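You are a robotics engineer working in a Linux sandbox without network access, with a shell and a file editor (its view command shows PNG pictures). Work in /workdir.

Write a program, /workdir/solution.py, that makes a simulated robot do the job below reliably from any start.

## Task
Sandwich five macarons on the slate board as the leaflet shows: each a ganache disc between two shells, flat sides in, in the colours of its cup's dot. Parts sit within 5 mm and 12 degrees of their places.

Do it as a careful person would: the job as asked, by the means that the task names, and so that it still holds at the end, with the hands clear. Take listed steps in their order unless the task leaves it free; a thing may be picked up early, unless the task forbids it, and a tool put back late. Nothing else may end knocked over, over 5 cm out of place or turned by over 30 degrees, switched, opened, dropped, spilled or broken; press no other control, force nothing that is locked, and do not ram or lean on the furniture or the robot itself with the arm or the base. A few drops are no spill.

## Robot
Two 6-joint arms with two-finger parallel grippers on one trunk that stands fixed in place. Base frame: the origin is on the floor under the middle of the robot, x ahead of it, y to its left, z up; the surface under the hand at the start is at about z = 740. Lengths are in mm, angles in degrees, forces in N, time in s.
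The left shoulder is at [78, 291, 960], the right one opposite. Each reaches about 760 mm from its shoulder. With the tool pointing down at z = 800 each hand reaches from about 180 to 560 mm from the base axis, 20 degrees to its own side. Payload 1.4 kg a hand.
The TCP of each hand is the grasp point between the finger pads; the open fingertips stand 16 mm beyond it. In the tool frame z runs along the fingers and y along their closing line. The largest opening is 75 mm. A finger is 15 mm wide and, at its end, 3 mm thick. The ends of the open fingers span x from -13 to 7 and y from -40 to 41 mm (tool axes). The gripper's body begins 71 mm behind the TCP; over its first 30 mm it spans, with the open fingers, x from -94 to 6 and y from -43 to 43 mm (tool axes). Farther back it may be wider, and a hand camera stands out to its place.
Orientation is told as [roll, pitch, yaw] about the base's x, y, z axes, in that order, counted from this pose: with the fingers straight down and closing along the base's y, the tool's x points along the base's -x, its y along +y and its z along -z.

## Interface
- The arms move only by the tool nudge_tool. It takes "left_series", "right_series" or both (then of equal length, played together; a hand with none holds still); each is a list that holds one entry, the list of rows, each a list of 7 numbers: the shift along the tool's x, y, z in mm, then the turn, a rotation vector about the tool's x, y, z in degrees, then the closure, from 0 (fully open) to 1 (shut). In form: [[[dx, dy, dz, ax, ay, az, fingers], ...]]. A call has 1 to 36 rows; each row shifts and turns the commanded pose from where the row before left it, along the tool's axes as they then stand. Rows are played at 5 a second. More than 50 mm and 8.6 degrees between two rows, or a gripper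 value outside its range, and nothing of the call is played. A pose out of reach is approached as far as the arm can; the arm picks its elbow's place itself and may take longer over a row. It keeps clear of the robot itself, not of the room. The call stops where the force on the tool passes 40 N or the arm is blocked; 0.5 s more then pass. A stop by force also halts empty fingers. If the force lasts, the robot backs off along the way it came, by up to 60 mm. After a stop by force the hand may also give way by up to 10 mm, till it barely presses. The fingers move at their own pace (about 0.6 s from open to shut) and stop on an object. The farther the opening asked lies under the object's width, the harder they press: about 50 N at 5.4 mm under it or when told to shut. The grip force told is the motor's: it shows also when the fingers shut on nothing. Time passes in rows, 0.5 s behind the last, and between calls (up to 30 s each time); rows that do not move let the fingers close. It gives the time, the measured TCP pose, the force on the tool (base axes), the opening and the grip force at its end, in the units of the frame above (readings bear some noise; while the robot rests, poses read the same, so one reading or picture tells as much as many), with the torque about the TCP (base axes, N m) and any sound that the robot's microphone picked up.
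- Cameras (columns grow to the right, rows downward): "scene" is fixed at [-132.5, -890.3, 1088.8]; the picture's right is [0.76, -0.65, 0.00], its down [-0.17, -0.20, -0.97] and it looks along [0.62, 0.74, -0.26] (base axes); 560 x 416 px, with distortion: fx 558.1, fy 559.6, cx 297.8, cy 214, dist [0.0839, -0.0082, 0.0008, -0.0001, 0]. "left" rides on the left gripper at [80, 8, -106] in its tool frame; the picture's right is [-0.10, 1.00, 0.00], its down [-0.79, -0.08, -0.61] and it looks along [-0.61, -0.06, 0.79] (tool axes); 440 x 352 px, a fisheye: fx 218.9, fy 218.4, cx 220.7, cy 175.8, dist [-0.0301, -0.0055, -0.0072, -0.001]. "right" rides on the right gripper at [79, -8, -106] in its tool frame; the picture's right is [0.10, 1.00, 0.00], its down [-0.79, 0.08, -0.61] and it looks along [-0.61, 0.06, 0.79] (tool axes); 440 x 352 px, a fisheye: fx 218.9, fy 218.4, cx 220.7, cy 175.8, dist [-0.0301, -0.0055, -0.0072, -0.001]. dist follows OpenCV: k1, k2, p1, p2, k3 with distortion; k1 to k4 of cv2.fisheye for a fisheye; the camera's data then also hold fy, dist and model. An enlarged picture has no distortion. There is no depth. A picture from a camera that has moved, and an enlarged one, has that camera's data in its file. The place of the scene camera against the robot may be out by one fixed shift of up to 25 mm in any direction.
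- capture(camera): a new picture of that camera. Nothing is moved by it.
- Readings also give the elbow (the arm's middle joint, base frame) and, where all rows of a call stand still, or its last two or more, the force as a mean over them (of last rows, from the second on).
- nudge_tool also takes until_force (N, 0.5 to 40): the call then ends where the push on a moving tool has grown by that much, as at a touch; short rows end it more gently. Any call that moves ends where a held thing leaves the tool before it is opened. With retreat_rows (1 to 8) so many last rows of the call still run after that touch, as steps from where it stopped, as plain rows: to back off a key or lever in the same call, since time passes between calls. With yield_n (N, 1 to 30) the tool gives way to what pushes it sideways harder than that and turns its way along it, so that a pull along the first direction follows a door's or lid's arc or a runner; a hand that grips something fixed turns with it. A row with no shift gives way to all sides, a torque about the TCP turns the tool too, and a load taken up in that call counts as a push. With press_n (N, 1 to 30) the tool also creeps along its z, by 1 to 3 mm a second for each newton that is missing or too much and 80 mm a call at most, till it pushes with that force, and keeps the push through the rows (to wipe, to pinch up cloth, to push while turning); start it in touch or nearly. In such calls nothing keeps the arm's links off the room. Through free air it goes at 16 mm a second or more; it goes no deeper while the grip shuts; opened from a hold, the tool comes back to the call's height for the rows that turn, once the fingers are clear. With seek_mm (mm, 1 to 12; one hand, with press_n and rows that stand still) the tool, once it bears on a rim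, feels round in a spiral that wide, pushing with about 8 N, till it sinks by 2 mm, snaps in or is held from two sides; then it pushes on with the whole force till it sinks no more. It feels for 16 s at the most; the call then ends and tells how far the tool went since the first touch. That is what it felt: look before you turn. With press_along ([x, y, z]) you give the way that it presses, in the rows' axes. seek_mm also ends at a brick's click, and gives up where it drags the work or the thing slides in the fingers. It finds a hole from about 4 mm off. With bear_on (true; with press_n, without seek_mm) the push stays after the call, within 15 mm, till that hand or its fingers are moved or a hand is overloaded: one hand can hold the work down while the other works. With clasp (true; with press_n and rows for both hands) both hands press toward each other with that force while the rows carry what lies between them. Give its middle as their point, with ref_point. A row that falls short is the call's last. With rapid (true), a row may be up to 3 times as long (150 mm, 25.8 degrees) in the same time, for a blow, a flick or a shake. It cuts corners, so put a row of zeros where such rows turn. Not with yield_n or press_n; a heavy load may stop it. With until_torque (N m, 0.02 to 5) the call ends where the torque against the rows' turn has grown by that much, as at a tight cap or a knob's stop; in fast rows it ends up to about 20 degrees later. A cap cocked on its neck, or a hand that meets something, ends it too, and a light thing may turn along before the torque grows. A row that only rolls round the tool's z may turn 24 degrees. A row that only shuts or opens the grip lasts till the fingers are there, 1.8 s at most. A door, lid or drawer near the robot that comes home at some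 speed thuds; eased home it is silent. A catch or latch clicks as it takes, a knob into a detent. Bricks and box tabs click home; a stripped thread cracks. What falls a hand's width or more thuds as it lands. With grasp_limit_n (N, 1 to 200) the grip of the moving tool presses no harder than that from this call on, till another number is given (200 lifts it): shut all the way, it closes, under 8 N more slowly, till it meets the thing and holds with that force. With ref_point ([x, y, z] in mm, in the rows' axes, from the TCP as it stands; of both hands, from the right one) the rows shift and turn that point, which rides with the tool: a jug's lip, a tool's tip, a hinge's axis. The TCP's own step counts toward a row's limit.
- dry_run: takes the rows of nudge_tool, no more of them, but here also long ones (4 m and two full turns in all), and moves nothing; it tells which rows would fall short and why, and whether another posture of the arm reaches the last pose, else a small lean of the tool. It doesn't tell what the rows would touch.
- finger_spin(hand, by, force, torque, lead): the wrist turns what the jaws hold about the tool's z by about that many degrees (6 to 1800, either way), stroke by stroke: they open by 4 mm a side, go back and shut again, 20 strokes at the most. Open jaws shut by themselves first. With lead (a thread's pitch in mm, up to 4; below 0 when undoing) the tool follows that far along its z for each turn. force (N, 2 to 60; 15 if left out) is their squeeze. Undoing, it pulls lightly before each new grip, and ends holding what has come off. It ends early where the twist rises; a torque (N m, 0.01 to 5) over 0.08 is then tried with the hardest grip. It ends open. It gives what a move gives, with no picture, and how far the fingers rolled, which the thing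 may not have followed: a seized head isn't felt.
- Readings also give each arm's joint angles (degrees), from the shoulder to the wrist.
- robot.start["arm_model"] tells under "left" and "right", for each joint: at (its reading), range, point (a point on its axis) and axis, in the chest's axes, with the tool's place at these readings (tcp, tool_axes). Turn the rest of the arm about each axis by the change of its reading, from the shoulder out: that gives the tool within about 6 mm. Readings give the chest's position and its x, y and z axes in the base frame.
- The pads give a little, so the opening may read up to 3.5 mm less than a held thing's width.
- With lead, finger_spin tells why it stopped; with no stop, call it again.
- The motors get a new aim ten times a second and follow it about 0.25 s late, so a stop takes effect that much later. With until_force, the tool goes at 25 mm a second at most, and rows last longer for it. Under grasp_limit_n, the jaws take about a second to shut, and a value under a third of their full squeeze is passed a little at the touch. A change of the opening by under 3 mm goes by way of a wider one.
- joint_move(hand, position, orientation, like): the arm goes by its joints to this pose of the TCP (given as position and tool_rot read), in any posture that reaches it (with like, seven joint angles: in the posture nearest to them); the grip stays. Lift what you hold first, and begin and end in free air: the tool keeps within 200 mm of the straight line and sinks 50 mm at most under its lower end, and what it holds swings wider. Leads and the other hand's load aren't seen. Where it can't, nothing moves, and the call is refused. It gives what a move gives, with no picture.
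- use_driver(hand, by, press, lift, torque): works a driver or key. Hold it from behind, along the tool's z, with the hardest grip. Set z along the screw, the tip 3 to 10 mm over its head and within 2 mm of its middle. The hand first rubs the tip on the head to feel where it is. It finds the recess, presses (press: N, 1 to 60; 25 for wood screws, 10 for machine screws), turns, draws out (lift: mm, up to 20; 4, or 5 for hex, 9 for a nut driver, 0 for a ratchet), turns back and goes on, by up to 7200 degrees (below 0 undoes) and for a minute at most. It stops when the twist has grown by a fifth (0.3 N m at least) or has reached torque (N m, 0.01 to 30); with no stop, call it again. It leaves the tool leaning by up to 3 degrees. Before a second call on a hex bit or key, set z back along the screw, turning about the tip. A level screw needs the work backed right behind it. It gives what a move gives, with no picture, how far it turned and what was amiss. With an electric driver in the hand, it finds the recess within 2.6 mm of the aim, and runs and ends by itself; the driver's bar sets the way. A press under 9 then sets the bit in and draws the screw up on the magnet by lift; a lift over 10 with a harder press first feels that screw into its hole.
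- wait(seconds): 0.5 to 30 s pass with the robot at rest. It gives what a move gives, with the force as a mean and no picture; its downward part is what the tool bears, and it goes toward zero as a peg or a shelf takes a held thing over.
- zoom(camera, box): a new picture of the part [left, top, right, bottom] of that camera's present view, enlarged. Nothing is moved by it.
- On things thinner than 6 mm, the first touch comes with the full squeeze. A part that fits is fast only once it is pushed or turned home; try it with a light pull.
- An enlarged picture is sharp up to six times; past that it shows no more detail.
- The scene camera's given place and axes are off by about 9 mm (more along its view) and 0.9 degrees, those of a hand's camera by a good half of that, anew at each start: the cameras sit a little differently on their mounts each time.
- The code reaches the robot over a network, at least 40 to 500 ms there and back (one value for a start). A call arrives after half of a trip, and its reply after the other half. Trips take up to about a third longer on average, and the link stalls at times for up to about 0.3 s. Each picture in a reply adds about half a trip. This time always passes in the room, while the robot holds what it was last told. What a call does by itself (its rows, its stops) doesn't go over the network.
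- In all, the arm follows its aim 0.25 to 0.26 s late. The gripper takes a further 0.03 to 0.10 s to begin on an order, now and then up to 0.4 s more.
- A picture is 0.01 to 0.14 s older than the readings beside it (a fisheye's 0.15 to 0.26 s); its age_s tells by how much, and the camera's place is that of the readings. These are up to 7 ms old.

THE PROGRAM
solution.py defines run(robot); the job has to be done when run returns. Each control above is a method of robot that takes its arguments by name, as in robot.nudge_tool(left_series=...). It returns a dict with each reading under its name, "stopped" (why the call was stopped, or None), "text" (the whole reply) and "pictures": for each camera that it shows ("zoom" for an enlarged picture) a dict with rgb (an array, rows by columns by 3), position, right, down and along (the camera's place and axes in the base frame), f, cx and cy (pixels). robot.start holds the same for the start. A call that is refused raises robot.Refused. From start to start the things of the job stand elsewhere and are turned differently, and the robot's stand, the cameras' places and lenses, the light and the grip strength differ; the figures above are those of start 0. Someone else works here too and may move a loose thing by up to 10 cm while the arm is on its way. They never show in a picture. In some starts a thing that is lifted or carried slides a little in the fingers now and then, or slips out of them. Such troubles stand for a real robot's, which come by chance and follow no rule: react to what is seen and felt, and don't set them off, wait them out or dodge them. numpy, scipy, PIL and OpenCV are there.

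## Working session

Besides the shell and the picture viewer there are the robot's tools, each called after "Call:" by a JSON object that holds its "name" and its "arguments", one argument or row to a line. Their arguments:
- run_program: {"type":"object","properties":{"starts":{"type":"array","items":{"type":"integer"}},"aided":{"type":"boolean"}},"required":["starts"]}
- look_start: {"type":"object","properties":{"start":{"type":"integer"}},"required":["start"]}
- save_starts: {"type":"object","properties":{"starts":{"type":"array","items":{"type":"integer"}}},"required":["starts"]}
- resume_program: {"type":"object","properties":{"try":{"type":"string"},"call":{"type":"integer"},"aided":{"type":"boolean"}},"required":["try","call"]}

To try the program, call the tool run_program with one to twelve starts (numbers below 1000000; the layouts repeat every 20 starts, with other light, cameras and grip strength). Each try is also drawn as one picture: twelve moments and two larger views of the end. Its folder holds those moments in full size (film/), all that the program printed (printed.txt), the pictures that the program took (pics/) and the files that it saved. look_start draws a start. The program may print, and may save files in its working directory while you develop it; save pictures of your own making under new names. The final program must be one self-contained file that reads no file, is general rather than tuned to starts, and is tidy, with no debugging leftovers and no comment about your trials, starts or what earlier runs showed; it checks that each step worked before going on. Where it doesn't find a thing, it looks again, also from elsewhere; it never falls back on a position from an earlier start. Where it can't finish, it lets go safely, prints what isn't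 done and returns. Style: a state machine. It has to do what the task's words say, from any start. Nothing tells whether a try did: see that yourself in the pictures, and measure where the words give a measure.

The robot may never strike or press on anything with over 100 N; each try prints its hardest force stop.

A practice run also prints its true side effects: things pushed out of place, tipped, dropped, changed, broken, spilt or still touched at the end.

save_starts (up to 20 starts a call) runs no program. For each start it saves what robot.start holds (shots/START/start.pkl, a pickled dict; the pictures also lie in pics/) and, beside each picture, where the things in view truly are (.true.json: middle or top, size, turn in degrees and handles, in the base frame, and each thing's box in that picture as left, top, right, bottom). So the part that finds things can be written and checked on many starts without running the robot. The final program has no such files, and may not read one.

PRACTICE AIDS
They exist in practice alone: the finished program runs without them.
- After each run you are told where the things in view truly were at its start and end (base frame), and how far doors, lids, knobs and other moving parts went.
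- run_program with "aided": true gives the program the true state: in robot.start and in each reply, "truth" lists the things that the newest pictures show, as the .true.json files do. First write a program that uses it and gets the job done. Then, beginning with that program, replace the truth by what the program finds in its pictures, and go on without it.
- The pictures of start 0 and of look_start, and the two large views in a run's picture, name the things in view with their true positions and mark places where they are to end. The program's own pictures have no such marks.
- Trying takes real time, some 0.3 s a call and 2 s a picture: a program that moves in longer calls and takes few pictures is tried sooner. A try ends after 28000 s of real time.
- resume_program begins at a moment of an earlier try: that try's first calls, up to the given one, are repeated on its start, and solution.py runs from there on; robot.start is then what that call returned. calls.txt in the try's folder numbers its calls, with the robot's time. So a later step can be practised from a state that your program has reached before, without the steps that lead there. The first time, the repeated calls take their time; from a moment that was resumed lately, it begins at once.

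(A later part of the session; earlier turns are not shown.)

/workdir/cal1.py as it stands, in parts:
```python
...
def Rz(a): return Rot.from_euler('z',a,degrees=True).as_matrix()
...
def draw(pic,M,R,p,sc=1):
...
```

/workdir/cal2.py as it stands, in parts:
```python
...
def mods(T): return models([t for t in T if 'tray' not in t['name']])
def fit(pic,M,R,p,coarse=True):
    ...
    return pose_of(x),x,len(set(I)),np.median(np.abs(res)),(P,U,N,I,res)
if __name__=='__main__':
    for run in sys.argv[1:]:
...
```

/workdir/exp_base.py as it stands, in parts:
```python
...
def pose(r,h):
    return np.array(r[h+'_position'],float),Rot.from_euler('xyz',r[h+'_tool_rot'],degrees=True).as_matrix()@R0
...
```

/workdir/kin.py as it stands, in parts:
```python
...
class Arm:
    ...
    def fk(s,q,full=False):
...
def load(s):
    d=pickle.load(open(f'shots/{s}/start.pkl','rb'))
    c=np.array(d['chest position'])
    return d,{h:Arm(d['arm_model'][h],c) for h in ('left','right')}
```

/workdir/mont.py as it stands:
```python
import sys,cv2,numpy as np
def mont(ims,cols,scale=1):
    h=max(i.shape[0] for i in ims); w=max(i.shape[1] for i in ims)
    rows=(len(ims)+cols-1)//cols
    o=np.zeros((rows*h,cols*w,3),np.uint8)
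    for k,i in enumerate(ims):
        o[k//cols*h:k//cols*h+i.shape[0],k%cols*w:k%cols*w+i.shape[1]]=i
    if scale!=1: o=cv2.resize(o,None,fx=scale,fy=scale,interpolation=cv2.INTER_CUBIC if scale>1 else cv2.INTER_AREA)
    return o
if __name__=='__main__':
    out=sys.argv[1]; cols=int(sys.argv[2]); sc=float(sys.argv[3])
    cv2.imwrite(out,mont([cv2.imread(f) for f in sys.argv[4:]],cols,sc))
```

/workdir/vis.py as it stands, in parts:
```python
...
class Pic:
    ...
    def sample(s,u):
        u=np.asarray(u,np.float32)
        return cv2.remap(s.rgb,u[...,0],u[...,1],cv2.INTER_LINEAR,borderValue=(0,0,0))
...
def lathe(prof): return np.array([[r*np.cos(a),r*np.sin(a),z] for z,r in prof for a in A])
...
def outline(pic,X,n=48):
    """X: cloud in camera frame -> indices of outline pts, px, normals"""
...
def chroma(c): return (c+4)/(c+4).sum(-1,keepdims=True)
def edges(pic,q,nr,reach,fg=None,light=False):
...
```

View /workdir/v/a.png

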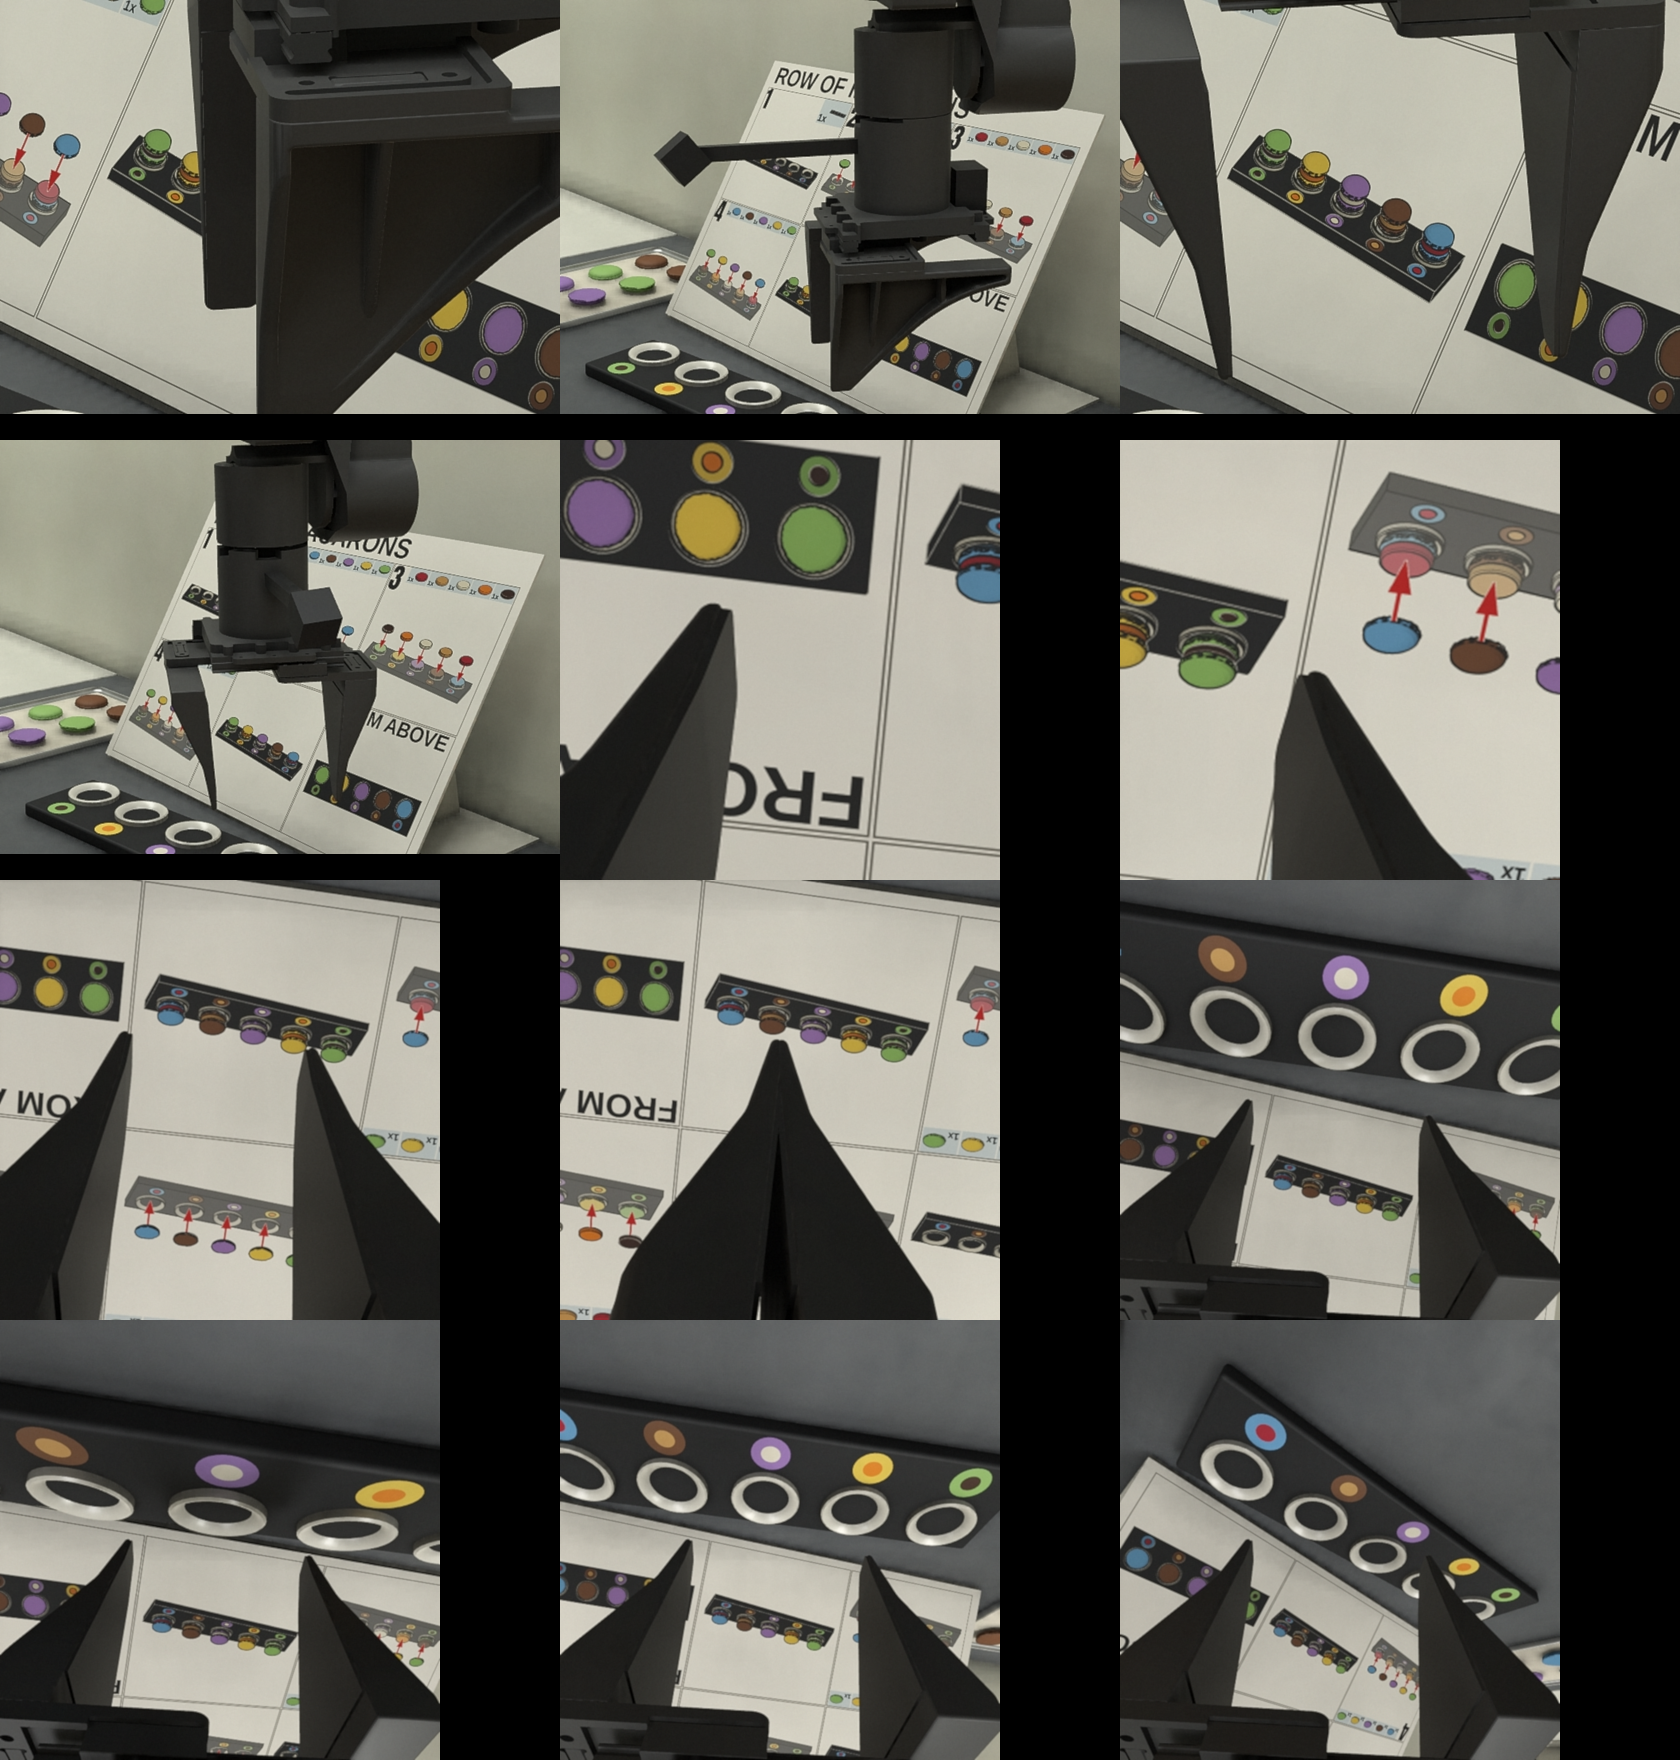

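```bash
cd /workdir; ls . runs; cat > cal4.py <<'E'
# bundle adjustment of board geometry from zoom pictures
from cal2 import *
from scipy.sparse import lil_matrix
G0=dict(sp=66.,cy=11.,dy=-26.,zd=752.,rd=12.,rt=24.3,rb=24.3,zt=759.,ri=16.5,zi=752.)
def feats(g,b):
    M=[];c=np.array([b[0],b[1],0])
    for i in range(5):
        x=(i-2)*g['sp']
        M.append(('dot',lathe([(g['zd'],g['rd'])])+Rz(b[2])@[x,g['dy'],0]+c))
        M.append(('cup',lathe([(g['zd'],g['rb']),(g['zt'],g['rt'])])+Rz(b[2])@[x,g['cy'],0]+c))
        M.append(('hole',lathe([(g['zi'],g['ri'])])+Rz(b[2])@[x,g['cy'],0]+c))
    return M
def light_edges(pic,q,nr,reach,sign):
    t=np.arange(-reach-2,reach+2.01,0.5); U=q[:,None]+nr[:,None]*t[None,:,None]; C=pic.sample(U).sum(-1)
    H,W=pic.rgb.shape[:2]; ok=((U>1)&(U<[W-2,H-2])).all((1,2))
    G=np.pad(sign*(C[:,:-2]-C[:,2:]),((0,0),(1,1))); g=np.clip(G.argmax(1),2,len(t)-3); r=np.arange(len(q)); idx=np.arange(len(t))[None]
    Wt=np.maximum(G-0.5*G[r,g][:,None],0)*(np.abs(idx-g[:,None])<=3)
    return (Wt*t).sum(1)/np.maximum(Wt.sum(1),1e-6),ok&(G[r,g]>15)&(g>2)&(g<len(t)-3)
V=[]
for run in ('004_start1','004_start4','005_start7'):
    L=pickle.load(open(f'runs/{run}/log.pkl','rb'))
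    for a,b in zip(L,L[1:]):
        if a[0]=='pic' and a[1]=='right' and b[0]=='zoom':
            t=[t for t in a[3]['truth'] if 'slate' in t['name']]
            pic=Pic(a[3]['pictures']['right']); z=Pic(b[3]['pictures']['zoom'])
            if not t or abs(pic.p[1]-t[0]['centre'][1])>150 or z.f[0]>450: continue
            r=fit(pic,mods(a[3]['truth']),pic.R,pic.p)
            if r: V.append(dict(z=z,R=r[0][0],p=r[0][1],b=[*t[0]['centre'][:2],t[0]['yaw']]))
print(len(V))
g=dict(G0); keys=['cy','rd','rt','rb','zt','ri','zi']
import sys
for reach in (8,5,3,3):
    for v in V:
        O=[]
        for k,(n,X) in enumerate(feats(g,v['b'])):
            Xc=(X-v['p'])@v['R']
            if Xc[:,2].min()<30: continue
            i,j,w,q,nr=outline(v['z'],Xc,36)
            if np.abs(q).max()>1000: continue
            off,ok=light_edges(v['z'],q,nr,reach,-1 if n=='hole' else 1)
            if n=='hole': ok&=nr[:,1]>-0.1
            if ok.sum()<8: continue
            O.append((k,i[ok],j[ok],w[ok],(q+nr*off[:,None])[ok],nr[ok]))
        v['O']=O
    def f(x):
        gg=dict(g,**dict(zip(keys,x))); o=[];cache={}
        for m,v in enumerate(V):
            y=x[len(keys)+6*m:][:6]; R=Rot.from_rotvec(y[:3]).as_matrix()@v['R']; p=v['p']+y[3:]
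            kb=tuple(v['b'])
            if kb not in cache: cache[kb]=feats(gg,v['b'])
            M=cache[kb]
            P=np.concatenate([M[k][1][i]*(1-w)+M[k][1][j]*w for k,i,j,w,U,N in v['O']])
            U=np.concatenate([a[4] for a in v['O']]);N=np.concatenate([a[5] for a in v['O']])
            o.append(((v['z'].pix((P-p)@R)-U)*N).sum(1))
        return np.concatenate(o)
    ns=[sum(len(a[1]) for a in v['O']) for v in V]; S=lil_matrix((sum(ns),len(keys)+6*len(V))); S[:,:len(keys)]=1; s=0
    for m,n in enumerate(ns): S[s:s+n,len(keys)+6*m:len(keys)+6*m+6]=1; s+=n
    r=least_squares(f,np.r_[[g[k] for k in keys],np.zeros(6*len(V))],loss='cauchy',f_scale=0.7,jac_sparsity=S,x_scale='jac',max_nfev=40); x=r.x
    g.update(zip(keys,x))
    for m,v in enumerate(V):
        y=x[len(keys)+6*m:][:6]; v['R']=Rot.from_rotvec(y[:3]).as_matrix()@v['R']; v['p']=v['p']+y[3:]
    print({k:round(float(a),2) for k,a in g.items()},np.median(np.abs(r.fun)))
cv2.imwrite('v/a.png',mont([draw(v['z'],[(n,X,0) for n,X in feats(g,v['b'])],v['R'],v['p'],2) for v in (V[3],V[-5])],2))
E
time python3 cal4.py
```

```text
.:
cal1.py
cal2.py
cal3.py
exp_base.py
kin.py
mont.py
pics
runs
shots
solution.py
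start0
t1.py
tab.py
v
vis.py

runs:
002_start6
003_start0
004_start1
004_start4
005_start7
28
{'sp': 66.0, 'cy': 13.39, 'dy': -26.0, 'zd': 752.0, 'rd': 12.56, 'rt': 24.03, 'rb': 22.46, 'zt': 757.01, 'ri': 16.43, 'zi': 752.95} 0.3074816597723873
{'sp': 66.0, 'cy': 13.74, 'dy': -26.0, 'zd': 752.0, 'rd': 12.56, 'rt': 24.29, 'rb': 21.55, 'zt': 756.33, 'ri': 16.79, 'zi': 752.27} 0.20571483108495767
{'sp': 66.0, 'cy': 13.79, 'dy': -26.0, 'zd': 752.0, 'rd': 12.55, 'rt': 24.34, 'rb': 21.17, 'zt': 756.2, 'ri': 16.83, 'zi': 752.14} 0.1724664394244394
{'sp': 66.0, 'cy': 13.83, 'dy': -26.0, 'zd': 752.0, 'rd': 12.55, 'rt': 24.35, 'rb': 20.81, 'zt': 756.13, 'ri': 16.84, 'zi': 752.06} 0.1530523830238786
real	0m34.061s
user	0m33.913s
sys	0m0.457s
```

View /workdir/v/a.png

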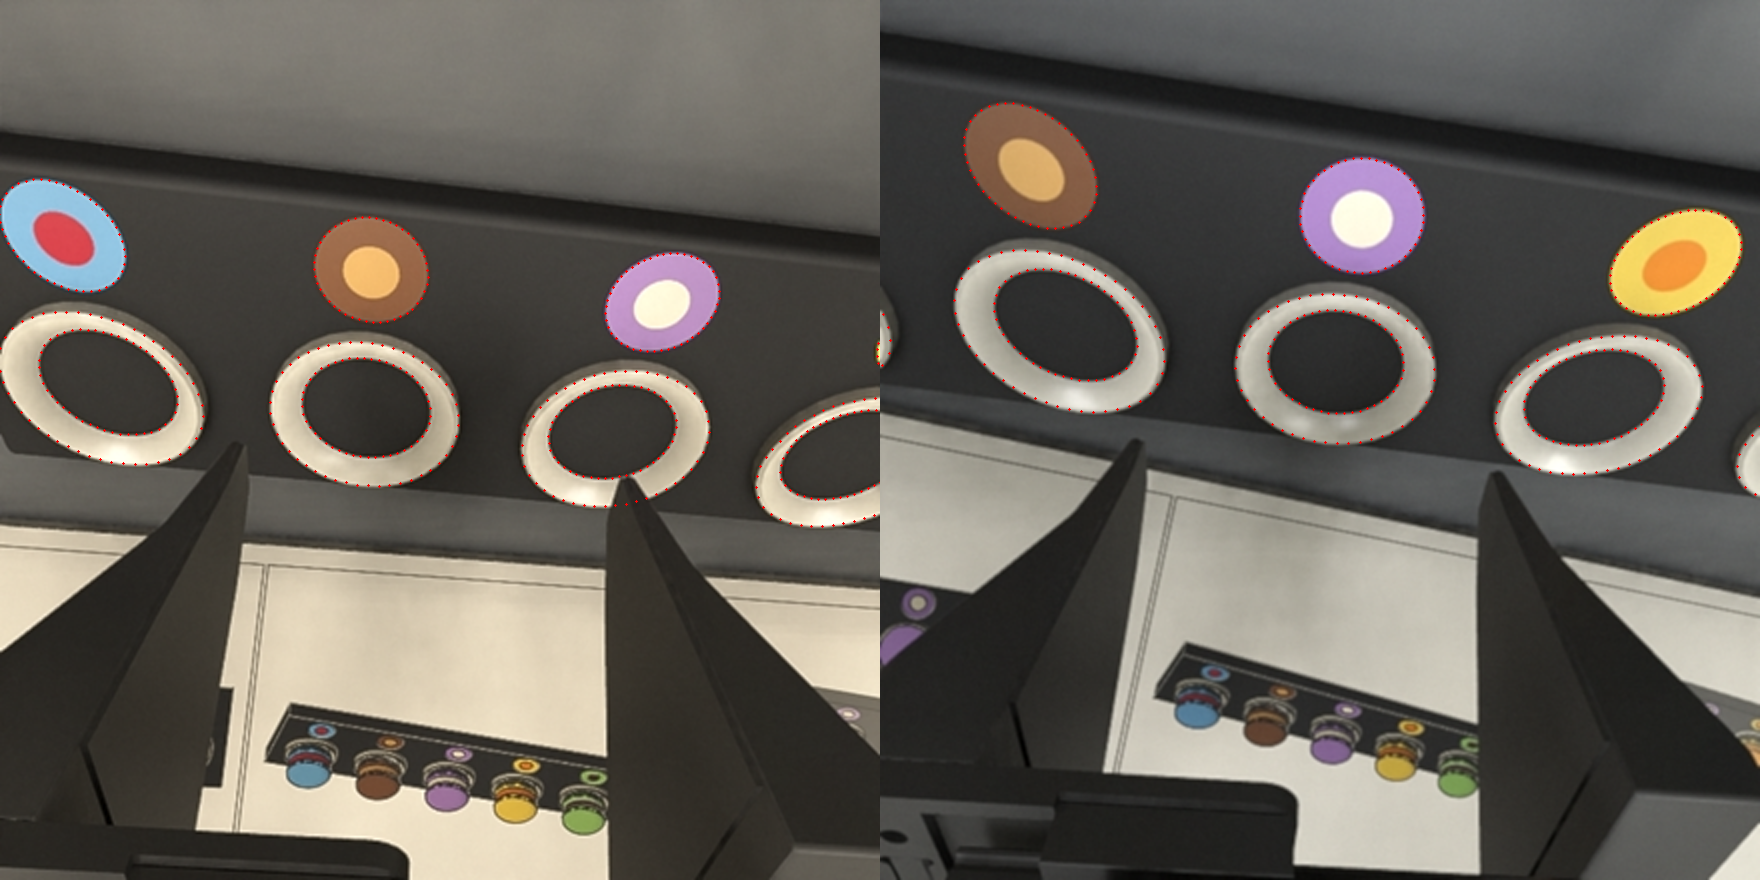

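```bash
cd /workdir; python3 - <<'E'
import pickle,numpy as np
from exp_base import pose
from kin import load
for run,s in (('004_start1',1),('004_start4',4),('005_start7',7)):
    L=[e for e in pickle.load(open(f'runs/{run}/log.pkl','rb')) if e[0]=='pic' and e[1]=='right']
    A=[];b=[];Rs=[];fk=[]
    d,Ar=load(s)
    for e in L:
        p,R=pose(e[2],'right'); c=e[3]['pictures']['right']
        A.append(np.c_[R,np.eye(3)]); b.append(c['position']-p); Rs.append(R.T@c['along'])
        fk.append(Ar['right'].fk(np.array(e[2]['right_joint angles'])[[0,1,3,4,5,6]])[0]-p)
    A=np.concatenate(A);b=np.concatenate(b)
    x=np.linalg.lstsq(A,b,rcond=None)[0]; print(x.round(2),np.std(A@x-b).round(2), np.mean(Rs,0).round(4),np.std(Rs,0).round(4),'fk',np.mean(fk,0).round(2),np.std(fk,0).round(2))
print(e[3].keys()); print(e[3]['text'][:300])
E
python3 - <<'E'
import cv2
im=cv2.imread('/workdir/shots/6/pics/000_scene.png'); a=cv2.resize(im[90:290,220:470],None,fx=3,fy=3,interpolation=cv2.INTER_CUBIC)
im=cv2.imread('/workdir/shots/5/pics/000_scene.png'); b=cv2.resize(im[60:300,280:500],None,fx=3,fy=3,interpolation=cv2.INTER_CUBIC)
from mont import mont
cv2.imwrite('/workdir/v/a.png',mont([a,b],2))
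E
```

```text
[  79.52   -7.74 -106.25    0.13   -0.46    0.78] 0.14 [-0.6098  0.0607  0.7903] [0.0004 0.0006 0.0003] fk [ 0.04 -0.02 -0.27] [0.22 0.23 0.25]
[  79.58   -7.64 -106.11   -0.24   -0.31    1.01] 0.15 [-0.609   0.0601  0.7909] [0.0004 0.0006 0.0003] fk [-0.02  0.06  0.13] [0.25 0.22 0.21]
[  79.44   -7.85 -106.56    0.32   -0.23    0.47] 0.14 [-0.6086  0.0611  0.7911] [0.0004 0.0007 0.0003] fk [ 0.21  0.01 -0.03] [0.24 0.14 0.29]
dict_keys(['stopped', 'text', 'taken', 'truth', 'pictures'])
taken
```

View /workdir/v/a.png

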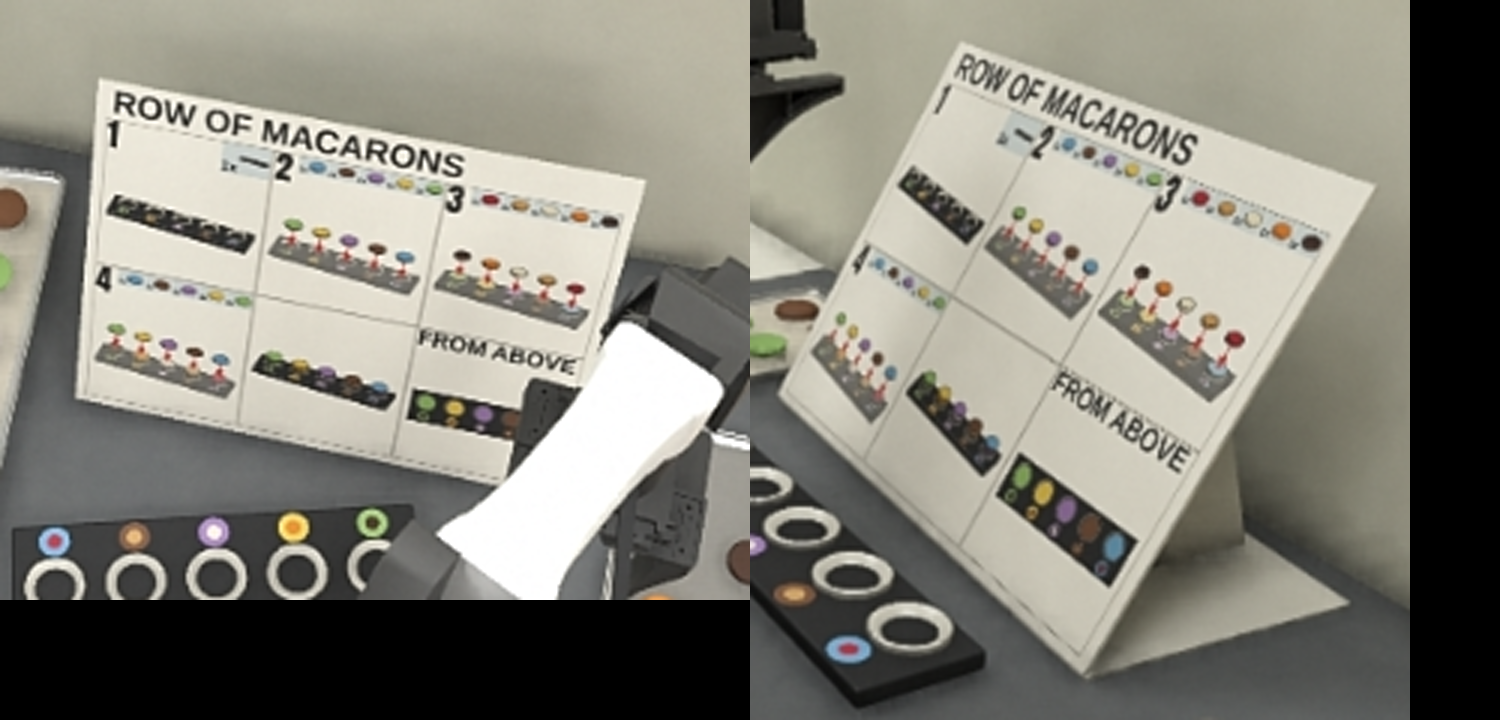

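```bash
cd /workdir; python3 - <<'E'
import pickle,numpy as np,cv2
from scipy.optimize import least_squares
def go(s,uv,sel):
    c=pickle.load(open(f'shots/{s}/start.pkl','rb'))['pictures']['scene']
    R=np.array([c['right'],c['down'],c['along']]); K=np.array([[c['f'],0,c['cx']],[0,c['fy'],c['cy']],[0,0,1]])
    def f(x):
        cx,cy,a,w,l,lean=x; n=np.array([np.cos(a),np.sin(a),0]); t=np.array([-n[1],n[0],0]); b=np.array([cx,cy,741]); u=l*(np.cos(lean)*np.array([0,0,1])+np.sin(lean)*n)
        P=np.array([b+t*w/2+u,b-t*w/2+u,b-t*w/2,b+t*w/2])[sel]
        return (cv2.projectPoints((P-c['position'])@R.T,np.zeros(3),np.zeros(3),K,c['dist'])[0][:,0]-uv).ravel()
    r=least_squares(f,[450,-200,0,400,280,0.4]); x=r.x; print(s,x[:2].round(),np.degrees(x[[2,5]]).round(1),x[3:5].round(),np.abs(r.fun).max().round(2))
go(5,np.array([[212,42],[627,185],[335,675],[28,397]])/3+[280,60]-.33,[0,1,2,3])
go(6,np.array([[99,78],[645,181],[76,398]])/3+[220,90]-.33,[0,1,3])
E
```

```text
5 [ 431. -215.] [-3.9 30.3] [415. 297.] 0.48
6 [ 432. -241.] [-0.7 30.2] [414. 300.] 0.0
```

```bash
mkdir -p /workdir/src; cd /workdir; cat > src/a_head.py <<'E'
"""Sandwich five macarons on the slate board.

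The layers go on in the leaflet's order: all lower shells (flat side up), all
ganache discs, all upper shells (flat side down).  The hand cameras find the
things and calibrate the arms against them; every grasp and every placing is
aimed from a close picture and checked in another one.  A part that no single
arm can bring to its cup is handed over on a free spot of its tray.

Units: mm, degrees, N.  Positions are in the base frame unless said otherwise.
"""
import itertools

import cv2
import numpy as np
from scipy.optimize import least_squares, linear_sum_assignment
from scipy.spatial.transform import Rotation

# ---------------------------------------------------------------- the things

TABLE_Z, TRAY_Z, SLATE_Z, RIM_Z = 740.0, 744.0, 754.0, 758.2
CUP_PITCH, DOT_OFFSET = 66.0, 39.8
UP = np.array([0.0, 0.0, 1.0])


def lathe(profile):
    """Points on a body of revolution, from (height, radius) pairs."""
    turn = np.linspace(0, 2 * np.pi, 72, endpoint=False)
    return np.array([[r * np.cos(a), r * np.sin(a), z] for z, r in profile for a in turn])


SHELL_PROFILE = [(-5, 19.8), (-3, 20.2), (-0.5, 20), (1.5, 18.5), (3, 15.5), (4.3, 10), (5, 3)]
SHAPES = {
    'upper': lathe(SHELL_PROFILE),
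    'lower': lathe([(-z, r) for z, r in SHELL_PROFILE]),
    'ganache': lathe([(-4, 18.2), (-3.2, 19), (3.2, 19), (4, 18.2)]),
    'dot': lathe([(0, 12.55)]),
    'rim': lathe([(0, 24.35)]),
}

E
cat > src/b_geom.py <<'E'

# ------------------------------------------------------------------ geometry

TOOL_DOWN = np.diag([-1.0, 1.0, -1.0])
JOINTS = [0, 1, 3, 4, 5, 6]


def norm(v):
    return float(np.linalg.norm(v))


def turn(rotvec):
    """Rotation matrix of a rotation vector in degrees (also of a stack of them)."""
    return Rotation.from_rotvec(rotvec, degrees=True).as_matrix()


def rotvec(matrix):
    return Rotation.from_matrix(matrix).as_rotvec(degrees=True)


def attitude(yaw, pitch):
    """Tool axes with a level closing line and the fingers leaning forward by pitch."""
    return turn([0, 0, yaw]) @ turn([0, -pitch, 0]) @ TOOL_DOWN


def bearing(v):
    return float(np.degrees(np.arctan2(v[1], v[0])))


def heading(yaw):
    return np.array([np.cos(np.radians(yaw)), np.sin(np.radians(yaw)), 0.0])


def at_height(p, z):
    return np.array([p[0], p[1], z], float)


def apply(matrix, vector):
    """Matrix times vector, for stacks of either."""
    return (matrix @ np.asarray(vector, float)[..., None])[..., 0]


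class Chain:
    """Kinematics of one arm."""

    def __init__(self, model, chest):
        self.home = np.array(model['at'])[JOINTS]
        self.limits = np.array(model['range'])[JOINTS]
        self.points = np.array(model['point'])[JOINTS] + chest
        axes = np.array(model['axis'])[JOINTS]
        self.axes = axes / np.linalg.norm(axes, axis=1, keepdims=True)
        self.tcp = np.array(model['tcp']) + chest
        self.tool = Rotation.from_matrix(np.array(model['tool_axes']).T).as_matrix()
        self.shoulder = self.points[0]

    def forward(self, q):
        """TCP, tool axes, joint points and joint axes at the angles q (also at a stack of them)."""
        steps = turn((self.axes * (q - self.home)[..., None]).reshape(-1, 3)).reshape(q.shape + (3, 3))
        rot, shift = np.broadcast_to(np.eye(3), q.shape[:-1] + (3, 3)), np.zeros(3)
        points, axes = [], []
        for j in range(6):
            points.append(rot @ self.points[j] + shift)
            axes.append(rot @ self.axes[j])
            rot = rot @ steps[..., j, :, :]
            shift = points[-1] - rot @ self.points[j]
        return rot @ self.tcp + shift, rot @ self.tool, np.stack(points, -2), np.stack(axes, -2)

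    def inverse(self, p, rot, margin=0.0):
        """Joint angles for a pose, and how far (about mm) they fall short of it."""
        q = self.home.copy()
        low, high = self.limits[:, 0] + margin, self.limits[:, 1] - margin
        for _ in range(30):
            here, axes_here, points, axes = self.forward(q)
            miss = np.r_[p - here, 200 * np.radians(rotvec(rot @ axes_here.T))]
            jac = np.r_[np.cross(axes, here - points).T, 200 * axes.T]
            step = np.degrees(np.linalg.solve(jac.T @ jac + 20 * np.eye(6), jac.T @ miss))
            moved = np.clip(q + step * min(1, 25 / (np.abs(step).max() + 1e-9)), low, high)
            if norm(miss) < 0.05 or norm(moved - q) < 0.005:
                break
            q = moved
        return q, norm(miss)

E
cat > cal5.py <<'E'
# joint fit of geometry + per-picture poses, using fisheye and zoom pictures with truth
import pickle,sys
from cal2 import *
from scipy.sparse import lil_matrix
G0=dict(sp=66.,dy=-26.,zd=754.,f0=19.8,f1=20.2,b0=20.,b1=18.5,b2=15.5,b3=10.,g0=18.2,g1=19.)
def shapes(g):
    up=lathe([(-5,g['f0']),(-3,g['f1']),(-0.5,g['b0']),(1.5,g['b1']),(3,g['b2']),(4.3,g['b3']),(5,3)])
    return dict(up=up,down=up*[1,1,-1],gan=lathe([(-4,g['g0']),(-3.2,g['g1']),(3.2,g['g1']),(4,g['g0'])]),dot=lathe([(0,12.55)]),rim=lathe([(0,24.35)]))
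def things(T):
    o=[]
    for t in T:
        c=tuple(t['centre'])
        if 'shell' in t['name'] and 'tray' not in t['name']: o.append(('down' if t['tilt']>90 else 'up',c,0,0,t['name']))
        elif 'disc' in t['name']: o.append(('gan',c,0,0,t['name']))
        elif 'slate' in t['name']:
            for i in range(5): o+= [('dot',c,t['yaw'],i,'dot'),('rim',c,t['yaw'],i,'rim')]
    return o
def centre(th,g,d):
    k,c,yaw,i,n=th; c=np.array(c)+[d[0],d[1],0]
    if k in('dot','rim'):
        a=np.radians(yaw+d[2]); x=(i-2)*g['sp']; y=g['dy']+(39.8*g['sp']/66 if k=='rim' else 0)
        return np.array([c[0]+x*np.cos(a)-y*np.sin(a),c[1]+x*np.sin(a)+y*np.cos(a),g['zd']+(4.15 if k=='rim' else 0)])
    return c
def light_edges(pic,q,nr,reach,sign=1):
    t=np.arange(-reach-2,reach+2.01,0.5); U=q[:,None]+nr[:,None]*t[None,:,None]; C=pic.sample(U).sum(-1)
    H,W=pic.rgb.shape[:2]; ok=((U>1)&(U<[W-2,H-2])).all((1,2))
    G=np.pad(sign*(C[:,:-2]-C[:,2:]),((0,0),(1,1))); g=np.clip(G.argmax(1),2,len(t)-3); r=np.arange(len(q)); idx=np.arange(len(t))[None]
    Wt=np.maximum(G-0.5*G[r,g][:,None],0)*(np.abs(idx-g[:,None])<=3)
    return (Wt*t).sum(1)/np.maximum(Wt.sum(1),1e-6),ok&(G[r,g]>15)&(g>2)&(g<len(t)-3)
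if __name__=='__main__':
    V=[]
    for run in ('004_start1','004_start4','005_start7'):
        L=pickle.load(open(f'runs/{run}/log.pkl','rb'))
        for a,b in zip(L,L[1:]):
            if a[0]=='pic' and b[0]=='zoom':
                h=a[1]; pic=Pic(a[3]['pictures'][h]); z=Pic(b[3]['pictures']['zoom'])
                r=fit(pic,mods(a[3]['truth']),pic.R,pic.p)
                if r and z.f[0]<450: V.append(dict(pics=[pic,z],R=r[0][0],p=r[0][1],T=things(a[3]['truth']),run=run,h=h,r=a[2]))
    LM={th[1]:np.zeros(3) for v in V for th in v['T']}; lk={k:i for i,k in enumerate(LM)}
    g=dict(G0); keys=list(g); K=len(keys); NL=3*len(LM)
    for reach in (5,3,3):
        S_=shapes(g)
        for v in V:
            O=[]
            for pi,pic in enumerate(v['pics']):
                for th in v['T']:
                    Xc=(S_[th[0]]+centre(th,g,LM[th[1]])-v['p'])@v['R']
                    if Xc[:,2].min()<30: continue
                    i,j,w,q,nr=outline(pic,Xc,24 if pi==0 else 48)
                    if np.abs(q).max()>1000 or np.ptp(q,axis=0).min()<9: continue
                    if th[0] in('dot','rim'): off,ok=light_edges(pic,q,nr,reach)
                    else:
                        l='vanilla' in th[4]; c=q.mean(0); fg=np.median(pic.sample((c+(q-c)*0.75)[None])[0],0)
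                        if fg.sum()<120 or (not l and np.linalg.norm(chroma(fg)-1/3)<0.03): continue
                        off,ok,out=edges(pic,q,nr,reach,light=l); ok&=out.sum(1)>170
                    if ok.sum()<len(q)*.6: continue
                    O.append((pi,th,i[ok],j[ok],w[ok],(q+nr*off[:,None])[ok],nr[ok]))
            v['O']=O
        def f(x):
            gg=dict(zip(keys,x)); S_=shapes(gg); o=[]; lm=x[K:K+NL].reshape(-1,3)
            for m,v in enumerate(V):
                y=x[K+NL+6*m:][:6]; R=Rot.from_rotvec(y[:3]).as_matrix()@v['R']; p=v['p']+y[3:]
                for pi,th,i,j,w,U,N in v['O']:
                    P=S_[th[0]][i]*(1-w)+S_[th[0]][j]*w+centre(th,gg,lm[lk[th[1]]])
                    o.append(((v['pics'][pi].pix((P-p)@R)-U)*N).sum(1))
            return np.concatenate(o+[lm.ravel()*4,(x[:K]-list(G0.values()))*.5])
        n=sum(len(a[2]) for v in V for a in v['O']); S=lil_matrix((n+NL+K,K+NL+6*len(V))); S[:n,:K]=1; s=0
        for m,v in enumerate(V):
            for a in v['O']:
                e=s+len(a[2]); S[s:e,K+NL+6*m:K+NL+6*m+6]=1; S[s:e,K+3*lk[a[1][1]]:K+3*lk[a[1][1]]+3]=1; s=e
        for i in range(NL): S[n+i,K+i]=1
        for i in range(K): S[n+NL+i,i]=1
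        r=least_squares(f,np.r_[list(g.values()),np.ravel(list(LM.values())),np.zeros(6*len(V))],loss='soft_l1',f_scale=0.5,jac_sparsity=S,x_scale='jac',max_nfev=8); x=r.x
        g.update(zip(keys,x)); LM=dict(zip(LM,x[K:K+NL].reshape(-1,3)))
        for m,v in enumerate(V):
            y=x[K+NL+6*m:][:6]; v['R']=Rot.from_rotvec(y[:3]).as_matrix()@v['R']; v['p']=v['p']+y[3:]
        print({k:round(float(a),2) for k,a in g.items()},np.median(np.abs(r.fun)),np.abs(x[K:K+NL]).max(),flush=True)
    pickle.dump((V,g,LM),open('cal5.pkl','wb'))
E
time python3 cal5.py
```

```text
{'sp': 65.96, 'dy': -26.1, 'zd': 753.43, 'f0': 20.04, 'f1': 20.53, 'b0': 19.98, 'b1': 19.08, 'b2': 17.3, 'b3': 17.17, 'g0': 17.61, 'g1': 18.64} 0.3391294355973984 0.9199745874478387
{'sp': 65.99, 'dy': -26.26, 'zd': 753.63, 'f0': 19.97, 'f1': 20.54, 'b0': 19.9, 'b1': 19.11, 'b2': 8.47, 'b3': 16.21, 'g0': 17.47, 'g1': 18.56} 0.2866806243880805 0.955321615462625
{'sp': 65.98, 'dy': -26.33, 'zd': 753.76, 'f0': 19.94, 'f1': 20.57, 'b0': 19.9, 'b1': 19.13, 'b2': 164.17, 'b3': 15.55, 'g0': 17.45, 'g1': 18.55} 0.268267020370098 0.9383376833074665
real	0m44.468s
user	0m46.670s
sys	0m4.037s
```

```bash
cd /workdir; sed -i 's/^SHELL_PROFILE = .*/SHELL_PROFILE = [(-5, 19.9), (-3, 20.5), (-0.5, 19.9), (1.5, 19.1), (3, 17.3), (4.2, 13.5), (5, 5)]/; s/lathe(\[(-4, 18.2), (-3.2, 19), (3.2, 19), (4, 18.2)\])/lathe([(-4, 17.5), (-3.1, 18.6), (3.1, 18.6), (4, 17.5)])/; s/740.0, 744.0, 754.0, 758.2/740.0, 744.0, 753.9, 758.1/' src/a_head.py
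cat > cal6.py <<'E'
import pickle,numpy as np
from vis import Pic
exec(open('src/a_head.py').read()+open('src/b_geom.py').read())
V,g,LM=pickle.load(open('cal5.pkl','rb'))
np.set_printoptions(suppress=True,linewidth=200)
for run in ('004_start1','004_start4','005_start7'):
    d=pickle.load(open(f"shots/{run.split('start')[1]}/start.pkl",'rb'))
    for h in ('left','right'):
        E=[v for v in V if v['run']==run and v['h']==h]
        if not E: continue
        ch=Chain(d['arm_model'][h],np.array(d['chest position']))
        q=np.array([np.array(v['r'][h+'_joint angles'])[JOINTS] for v in E])
        R0=np.array([v['pics'][0].R for v in E]); p0=np.array([v['pics'][0].p for v in E]); R1=np.array([v['R'] for v in E]); p1=np.array([v['p'] for v in E])
        p,R,P,A=ch.forward(q); Rt=R.transpose(0,2,1); mR=Rt@R0; mp=apply(Rt,p0-p)
        pts=[(P[:,1]+P[:,2])/2,(P[:,2]+P[:,3])/2,P[:,4],p+R@np.array([-44,0,-110])]; ms=[1.5,1.0,0.4,0.9]; first=[1,2,3,5]
        tau=np.array([sum(m*(np.cross(c-P[:,j],[0,0,-9.81])*A[:,j]).sum(1) for c,m,f in zip(pts,ms,first) if f>=j) for j in range(6)]).T/1000
        dirn=np.sign(np.diff(np.r_[[ch.home],q],axis=0))
        for mode in ('','g','s','gs','gsr','gsrb'):
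            def f(x):
                dq=x[:6]+(np.r_[0,x[12:16],0]*tau if 'g' in mode else 0)+(x[22]*dirn if 'b' in mode else 0)
                p2,R2,_,_=ch.forward(q+dq)
                if 'r' in mode: W=turn([x[19],x[20],0]); p2=(p2-ch.shoulder)@W.T+ch.shoulder; R2=W@R2
                if 's' in mode: p2=p2+x[16:19]
                Rc=R2@mR@turn(x[6:9]); pc=p2+apply(R2,mp+x[9:12]); t=np.array([0,0,170.])
                er=rotvec(R1@Rc.transpose(0,2,1)); ep=p1+R1@t-pc-Rc@t
                return np.r_[er.ravel()/.2,ep.ravel()/.5,x[:6]/4,x[6:9]/.6,x[9:12]/4,x[12:16]/[.3,.3,1,1],x[16:19]/8,x[19:]]
            r=least_squares(f,np.zeros(23),loss='soft_l1'); x=r.x; n=3*len(E)
            print(run,h[0],mode.ljust(4),round(r.cost),'rot',(r.fun[:n].reshape(-1,3).std(0)*.2).round(2),'pos',(r.fun[n:2*n].reshape(-1,3).std(0)*.5).round(2),'off',x[:6].round(1),'m',x[6:12].round(1),'g',x[12:16].round(2),'s',x[16:21].round(1),x[22].round(2))
E
python3 cal6.py
```

```text
004_start1 l      37 rot [0.32 0.19 0.17] pos [0.71 0.49 0.58] off [ 1.5  0.6 -0.1 -1.   3.6 -0.7] m [ 0.1  0.2  0.1  3.6  1.8 -3.3] g [0. 0. 0. 0.] s [0. 0. 0. 0. 0.] 0.0
004_start1 l g    23 rot [0.22 0.18 0.17] pos [0.4  0.5  0.26] off [ 1.4  0.4 -0.5 -1.   3.2 -0.8] m [ 0.1  0.6  0.3  3.2  1.5 -0.4] g [-0.05  0.13  0.74 -0.26] s [0. 0. 0. 0. 0.] 0.0
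004_start1 l s    27 rot [0.27 0.2  0.18] pos [0.47 0.49 0.28] off [ 1.2 -0.5  0.5 -0.4  3.7 -1. ] m [ 0.   0.  -0.   2.7  2.7 -4.3] g [ 0.  0.  0. -0.] s [ 1.5 -4.3 -5.6  0.   0. ] 0.0
004_start1 l gs   22 rot [0.2  0.16 0.17] pos [0.4  0.5  0.29] off [ 1.2 -0.4  0.2 -0.8  3.3 -0.9] m [-0.   0.4  0.2  2.9  1.9 -0.6] g [-0.02  0.1   0.63 -0.24] s [ 1.5 -2.8 -1.5  0.   0. ] 0.0
004_start1 l gsr  17 rot [0.2  0.16 0.11] pos [0.31 0.4  0.25] off [ 1.3 -0.5 -0.  -0.8  2.7 -0.8] m [-0.   0.5  0.2  2.9  2.2 -1.1] g [-0.01  0.11  0.67 -0.21] s [ 1.2 -2.1 -1.9  0.6 -0.2] 0.0
004_start1 l gsrb 13 rot [0.17 0.14 0.1 ] pos [0.23 0.36 0.18] off [ 1.1 -0.7  0.2 -0.8  2.8 -0.9] m [-0.1  0.3  0.2  2.5  2.1 -1. ] g [ 0.02  0.1   0.56 -0.21] s [ 1.1 -3.3 -1.7  0.6 -0.3] -0.07
004_start1 r      60 rot [0.28 0.21 0.17] pos [0.77 0.91 0.58] off [ 0.3  0.2  0.1 -0.3  0.9  0.8] m [-0.6  0.2  0.   5.2  1.9  2.1] g [0. 0. 0. 0.] s [0. 0. 0. 0. 0.] 0.0
004_start1 r g    51 rot [0.25 0.12 0.16] pos [0.64 0.89 0.52] off [ 0.4 -0.9 -0.4 -0.2  0.9  0.8] m [-0.5  0.2  0.   5.   1.9  4.8] g [0.08 0.12 0.58 2.21] s [0. 0. 0. 0. 0.] 0.0
004_start1 r s    51 rot [0.27 0.2  0.17] pos [0.63 0.64 0.62] off [ 0.2  0.   0.5 -0.7  0.9  0.7] m [-0.5  0.2  0.1  5.7  0.9  1.5] g [ 0. -0.  0.  0.] s [1.4 2.1 0.6 0.  0. ] 0.0
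004_start1 r gs   43 rot [0.25 0.12 0.17] pos [0.5  0.66 0.5 ] off [ 0.2 -1.6  0.5 -0.2  0.8  0.7] m [-0.4  0.2  0.   5.4  1.4  3. ] g [ 0.11 -0.02  0.56  1.15] s [ 1.7  1.6 -2.6  0.   0. ] 0.0
004_start1 r gsr  30 rot [0.1  0.12 0.16] pos [0.46 0.6  0.38] off [ 0.2 -0.7  0.6 -0.4  0.8  0.7] m [0.1 0.2 0.1 4.3 1.1 1.5] g [ 0.08 -0.09  0.49  0.95] s [ 0.1  1.6 -4.7  0.  -0.8] 0.0
004_start1 r gsrb 27 rot [0.09 0.12 0.15] pos [0.44 0.65 0.28] off [ 0.3 -0.7  0.6 -0.2  0.9  0.7] m [0.1 0.2 0.1 4.  1.2 0.8] g [ 0.08 -0.1   0.4   0.77] s [-0.3  1.4 -5.9  0.  -0.8] -0.05
004_start4 l      30 rot [0.13 0.16 0.19] pos [0.68 0.52 0.53] off [ 0.3  0.3  0.2 -0.6  1.3  1.9] m [ 0.4 -1.  -0.4  1.8 -2.   2.8] g [0. 0. 0. 0.] s [0. 0. 0. 0. 0.] 0.0
004_start4 l g    21 rot [0.11 0.1  0.19] pos [0.45 0.59 0.22] off [ 0.3  1.  -0.4 -0.6  1.1  1.8] m [ 0.3 -0.8 -0.3  1.7 -2.   3.6] g [-0.1   0.12  0.32 -0.19] s [0. 0. 0. 0. 0.] 0.0
004_start4 l s    21 rot [0.14 0.15 0.19] pos [0.34 0.52 0.21] off [ 0.4 -0.8  0.6 -0.1  1.   1.9] m [ 0.5 -0.7 -0.2  1.5 -2.9  0.7] g [-0.  0. -0.  0.] s [ 3.   0.6 -6.6  0.   0. ] 0.0
004_start4 l gs   19 rot [0.12 0.09 0.19] pos [0.33 0.53 0.22] off [ 0.4 -0.1  0.1 -0.4  0.9  1.9] m [ 0.5 -0.5 -0.2  1.7 -3.3  2.7] g [-0.04  0.07  0.33 -0.09] s [ 1.9  1.7 -3.3  0.   0. ] 0.0
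004_start4 l gsr  14 rot [0.11 0.1  0.13] pos [0.26 0.46 0.23] off [ 0.3  0.2  0.2 -0.2  0.3  1.9] m [ 0.4 -0.4 -0.1  1.6 -3.4  3.1] g [-0.02  0.07  0.4  -0.01] s [ 2.6  1.1 -3.8  0.3 -0.7] 0.0
004_start4 l gsrb 12 rot [0.11 0.09 0.09] pos [0.26 0.37 0.19] off [ 0.1  0.5  0.3 -0.3  0.3  1.8] m [ 0.3 -0.6 -0.2  1.3 -3.5  3.3] g [ 0.    0.07  0.33 -0.03] s [ 2.6  0.  -3.1  0.2 -1.1] -0.05
004_start4 r      225 rot [0.62 0.35 0.13] pos [1.82 3.09 2.18] off [ 1.5  0.5 -0.8  2.2  3.  -5.3] m [-1.2 -0.1 -0.  -2.4 -2.9  2.6] g [0. 0. 0. 0.] s [0. 0. 0. 0. 0.] 0.0
004_start4 r g    205 rot [0.62 0.37 0.13] pos [1.66 3.2  1.89] off [ 1.6  1.2 -2.3  2.3  3.1 -5.2] m [-1.3 -0.1  0.  -2.3 -3.2  5.5] g [-0.12  0.28  1.46  0.76] s [0. 0. 0. 0. 0.] 0.0
004_start4 r s    111 rot [0.62 0.35 0.13] pos [0.53 0.89 1.65] off [ 1.4 -0.5 -0.1  2.4  3.  -5.4] m [-1.1 -0.1 -0.1  3.2 -3.7 -2.9] g [-0.  0.  0. -0.] s [ 9.4  2.8 -7.9  0.   0. ] 0.0
004_start4 r gs   106 rot [0.61 0.28 0.13] pos [0.51 0.96 1.63] off [ 1.5 -1.1 -0.5  2.3  3.  -5.3] m [-1.1 -0.2 -0.1  3.5 -3.5  0.8] g [0.04 0.08 0.88 0.17] s [ 9.3  2.9 -5.6  0.   0. ] 0.0
004_start4 r gsr  32 rot [0.07 0.2  0.12] pos [0.45 0.67 0.36] off [ 1.5 -0.4  0.3  1.3  2.9 -5.3] m [ 0.   0.4  0.4  0.7 -5.  -0.4] g [ 0.09 -0.07  1.02  1.16] s [ 5.7  3.7 -6.6 -0.4 -1.7] 0.0
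004_start4 r gsrb 27 rot [0.07 0.2  0.09] pos [0.42 0.51 0.27] off [ 1.5  0.   0.3  1.3  2.9 -5.3] m [ 0.   0.3  0.4  0.2 -5.3 -1.5] g [ 0.08 -0.06  0.75  1.1 ] s [ 5.1  3.7 -7.  -0.4 -1.7] -0.06
005_start7 r      28 rot [0.09 0.11 0.08] pos [0.57 1.67 0.83] off [ 0.7 -1.6  1.9 -2.8  0.9 -1.4] m [ 0.1 -0.3 -0.5 10.8  2.3 -9.1] g [0. 0. 0. 0.] s [0. 0. 0. 0. 0.] 0.0
005_start7 r g    26 rot [0.15 0.16 0.05] pos [0.38 1.42 0.54] off [ 0.8 -2.4  2.2 -2.5  1.  -1.3] m [-0.1 -0.3 -0.5 10.3  2.  -7.4] g [ 0.1  -0.06  0.21  2.52] s [0. 0. 0. 0. 0.] 0.0
005_start7 r s    11 rot [0.07 0.13 0.08] pos [0.11 0.57 0.34] off [ 0.3 -0.5 -0.  -2.1  0.9 -1.9] m [ 0.2 -0.2 -0.3  7.6  0.8 -9.8] g [-0. -0. -0.  0.] s [-10.4   2.4  -3.4   0.    0. ] 0.0
005_start7 r gs   9 rot [0.06 0.05 0.08] pos [0.1  0.55 0.37] off [ 0.3  0.3 -0.3 -2.4  1.  -1.9] m [ 0.1 -0.2 -0.3  7.8  0.6 -6.4] g [-0.05 -0.    0.46  0.01] s [-12.9   2.2   0.7   0.    0. ] 0.0
005_start7 r gsr  8 rot [0.04 0.04 0.07] pos [0.12 0.55 0.21] off [ 0.3  0.7 -0.3 -2.5  0.8 -1.9] m [ 0.2 -0.1 -0.2  7.7  0.5 -6.6] g [-0.06 -0.01  0.46  0.31] s [-12.8   2.2   0.2  -0.1  -0.4] 0.0
005_start7 r gsrb 7 rot [0.03 0.03 0.08] pos [0.08 0.48 0.17] off [ 0.3  0.9 -0.5 -2.5  0.8 -1.8] m [ 0.2 -0.1 -0.3  7.5  0.9 -7.2] g [-0.05  0.02  0.38  0.35] s [-13.    1.3  -0.   -0.1  -0.5] -0.04
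```

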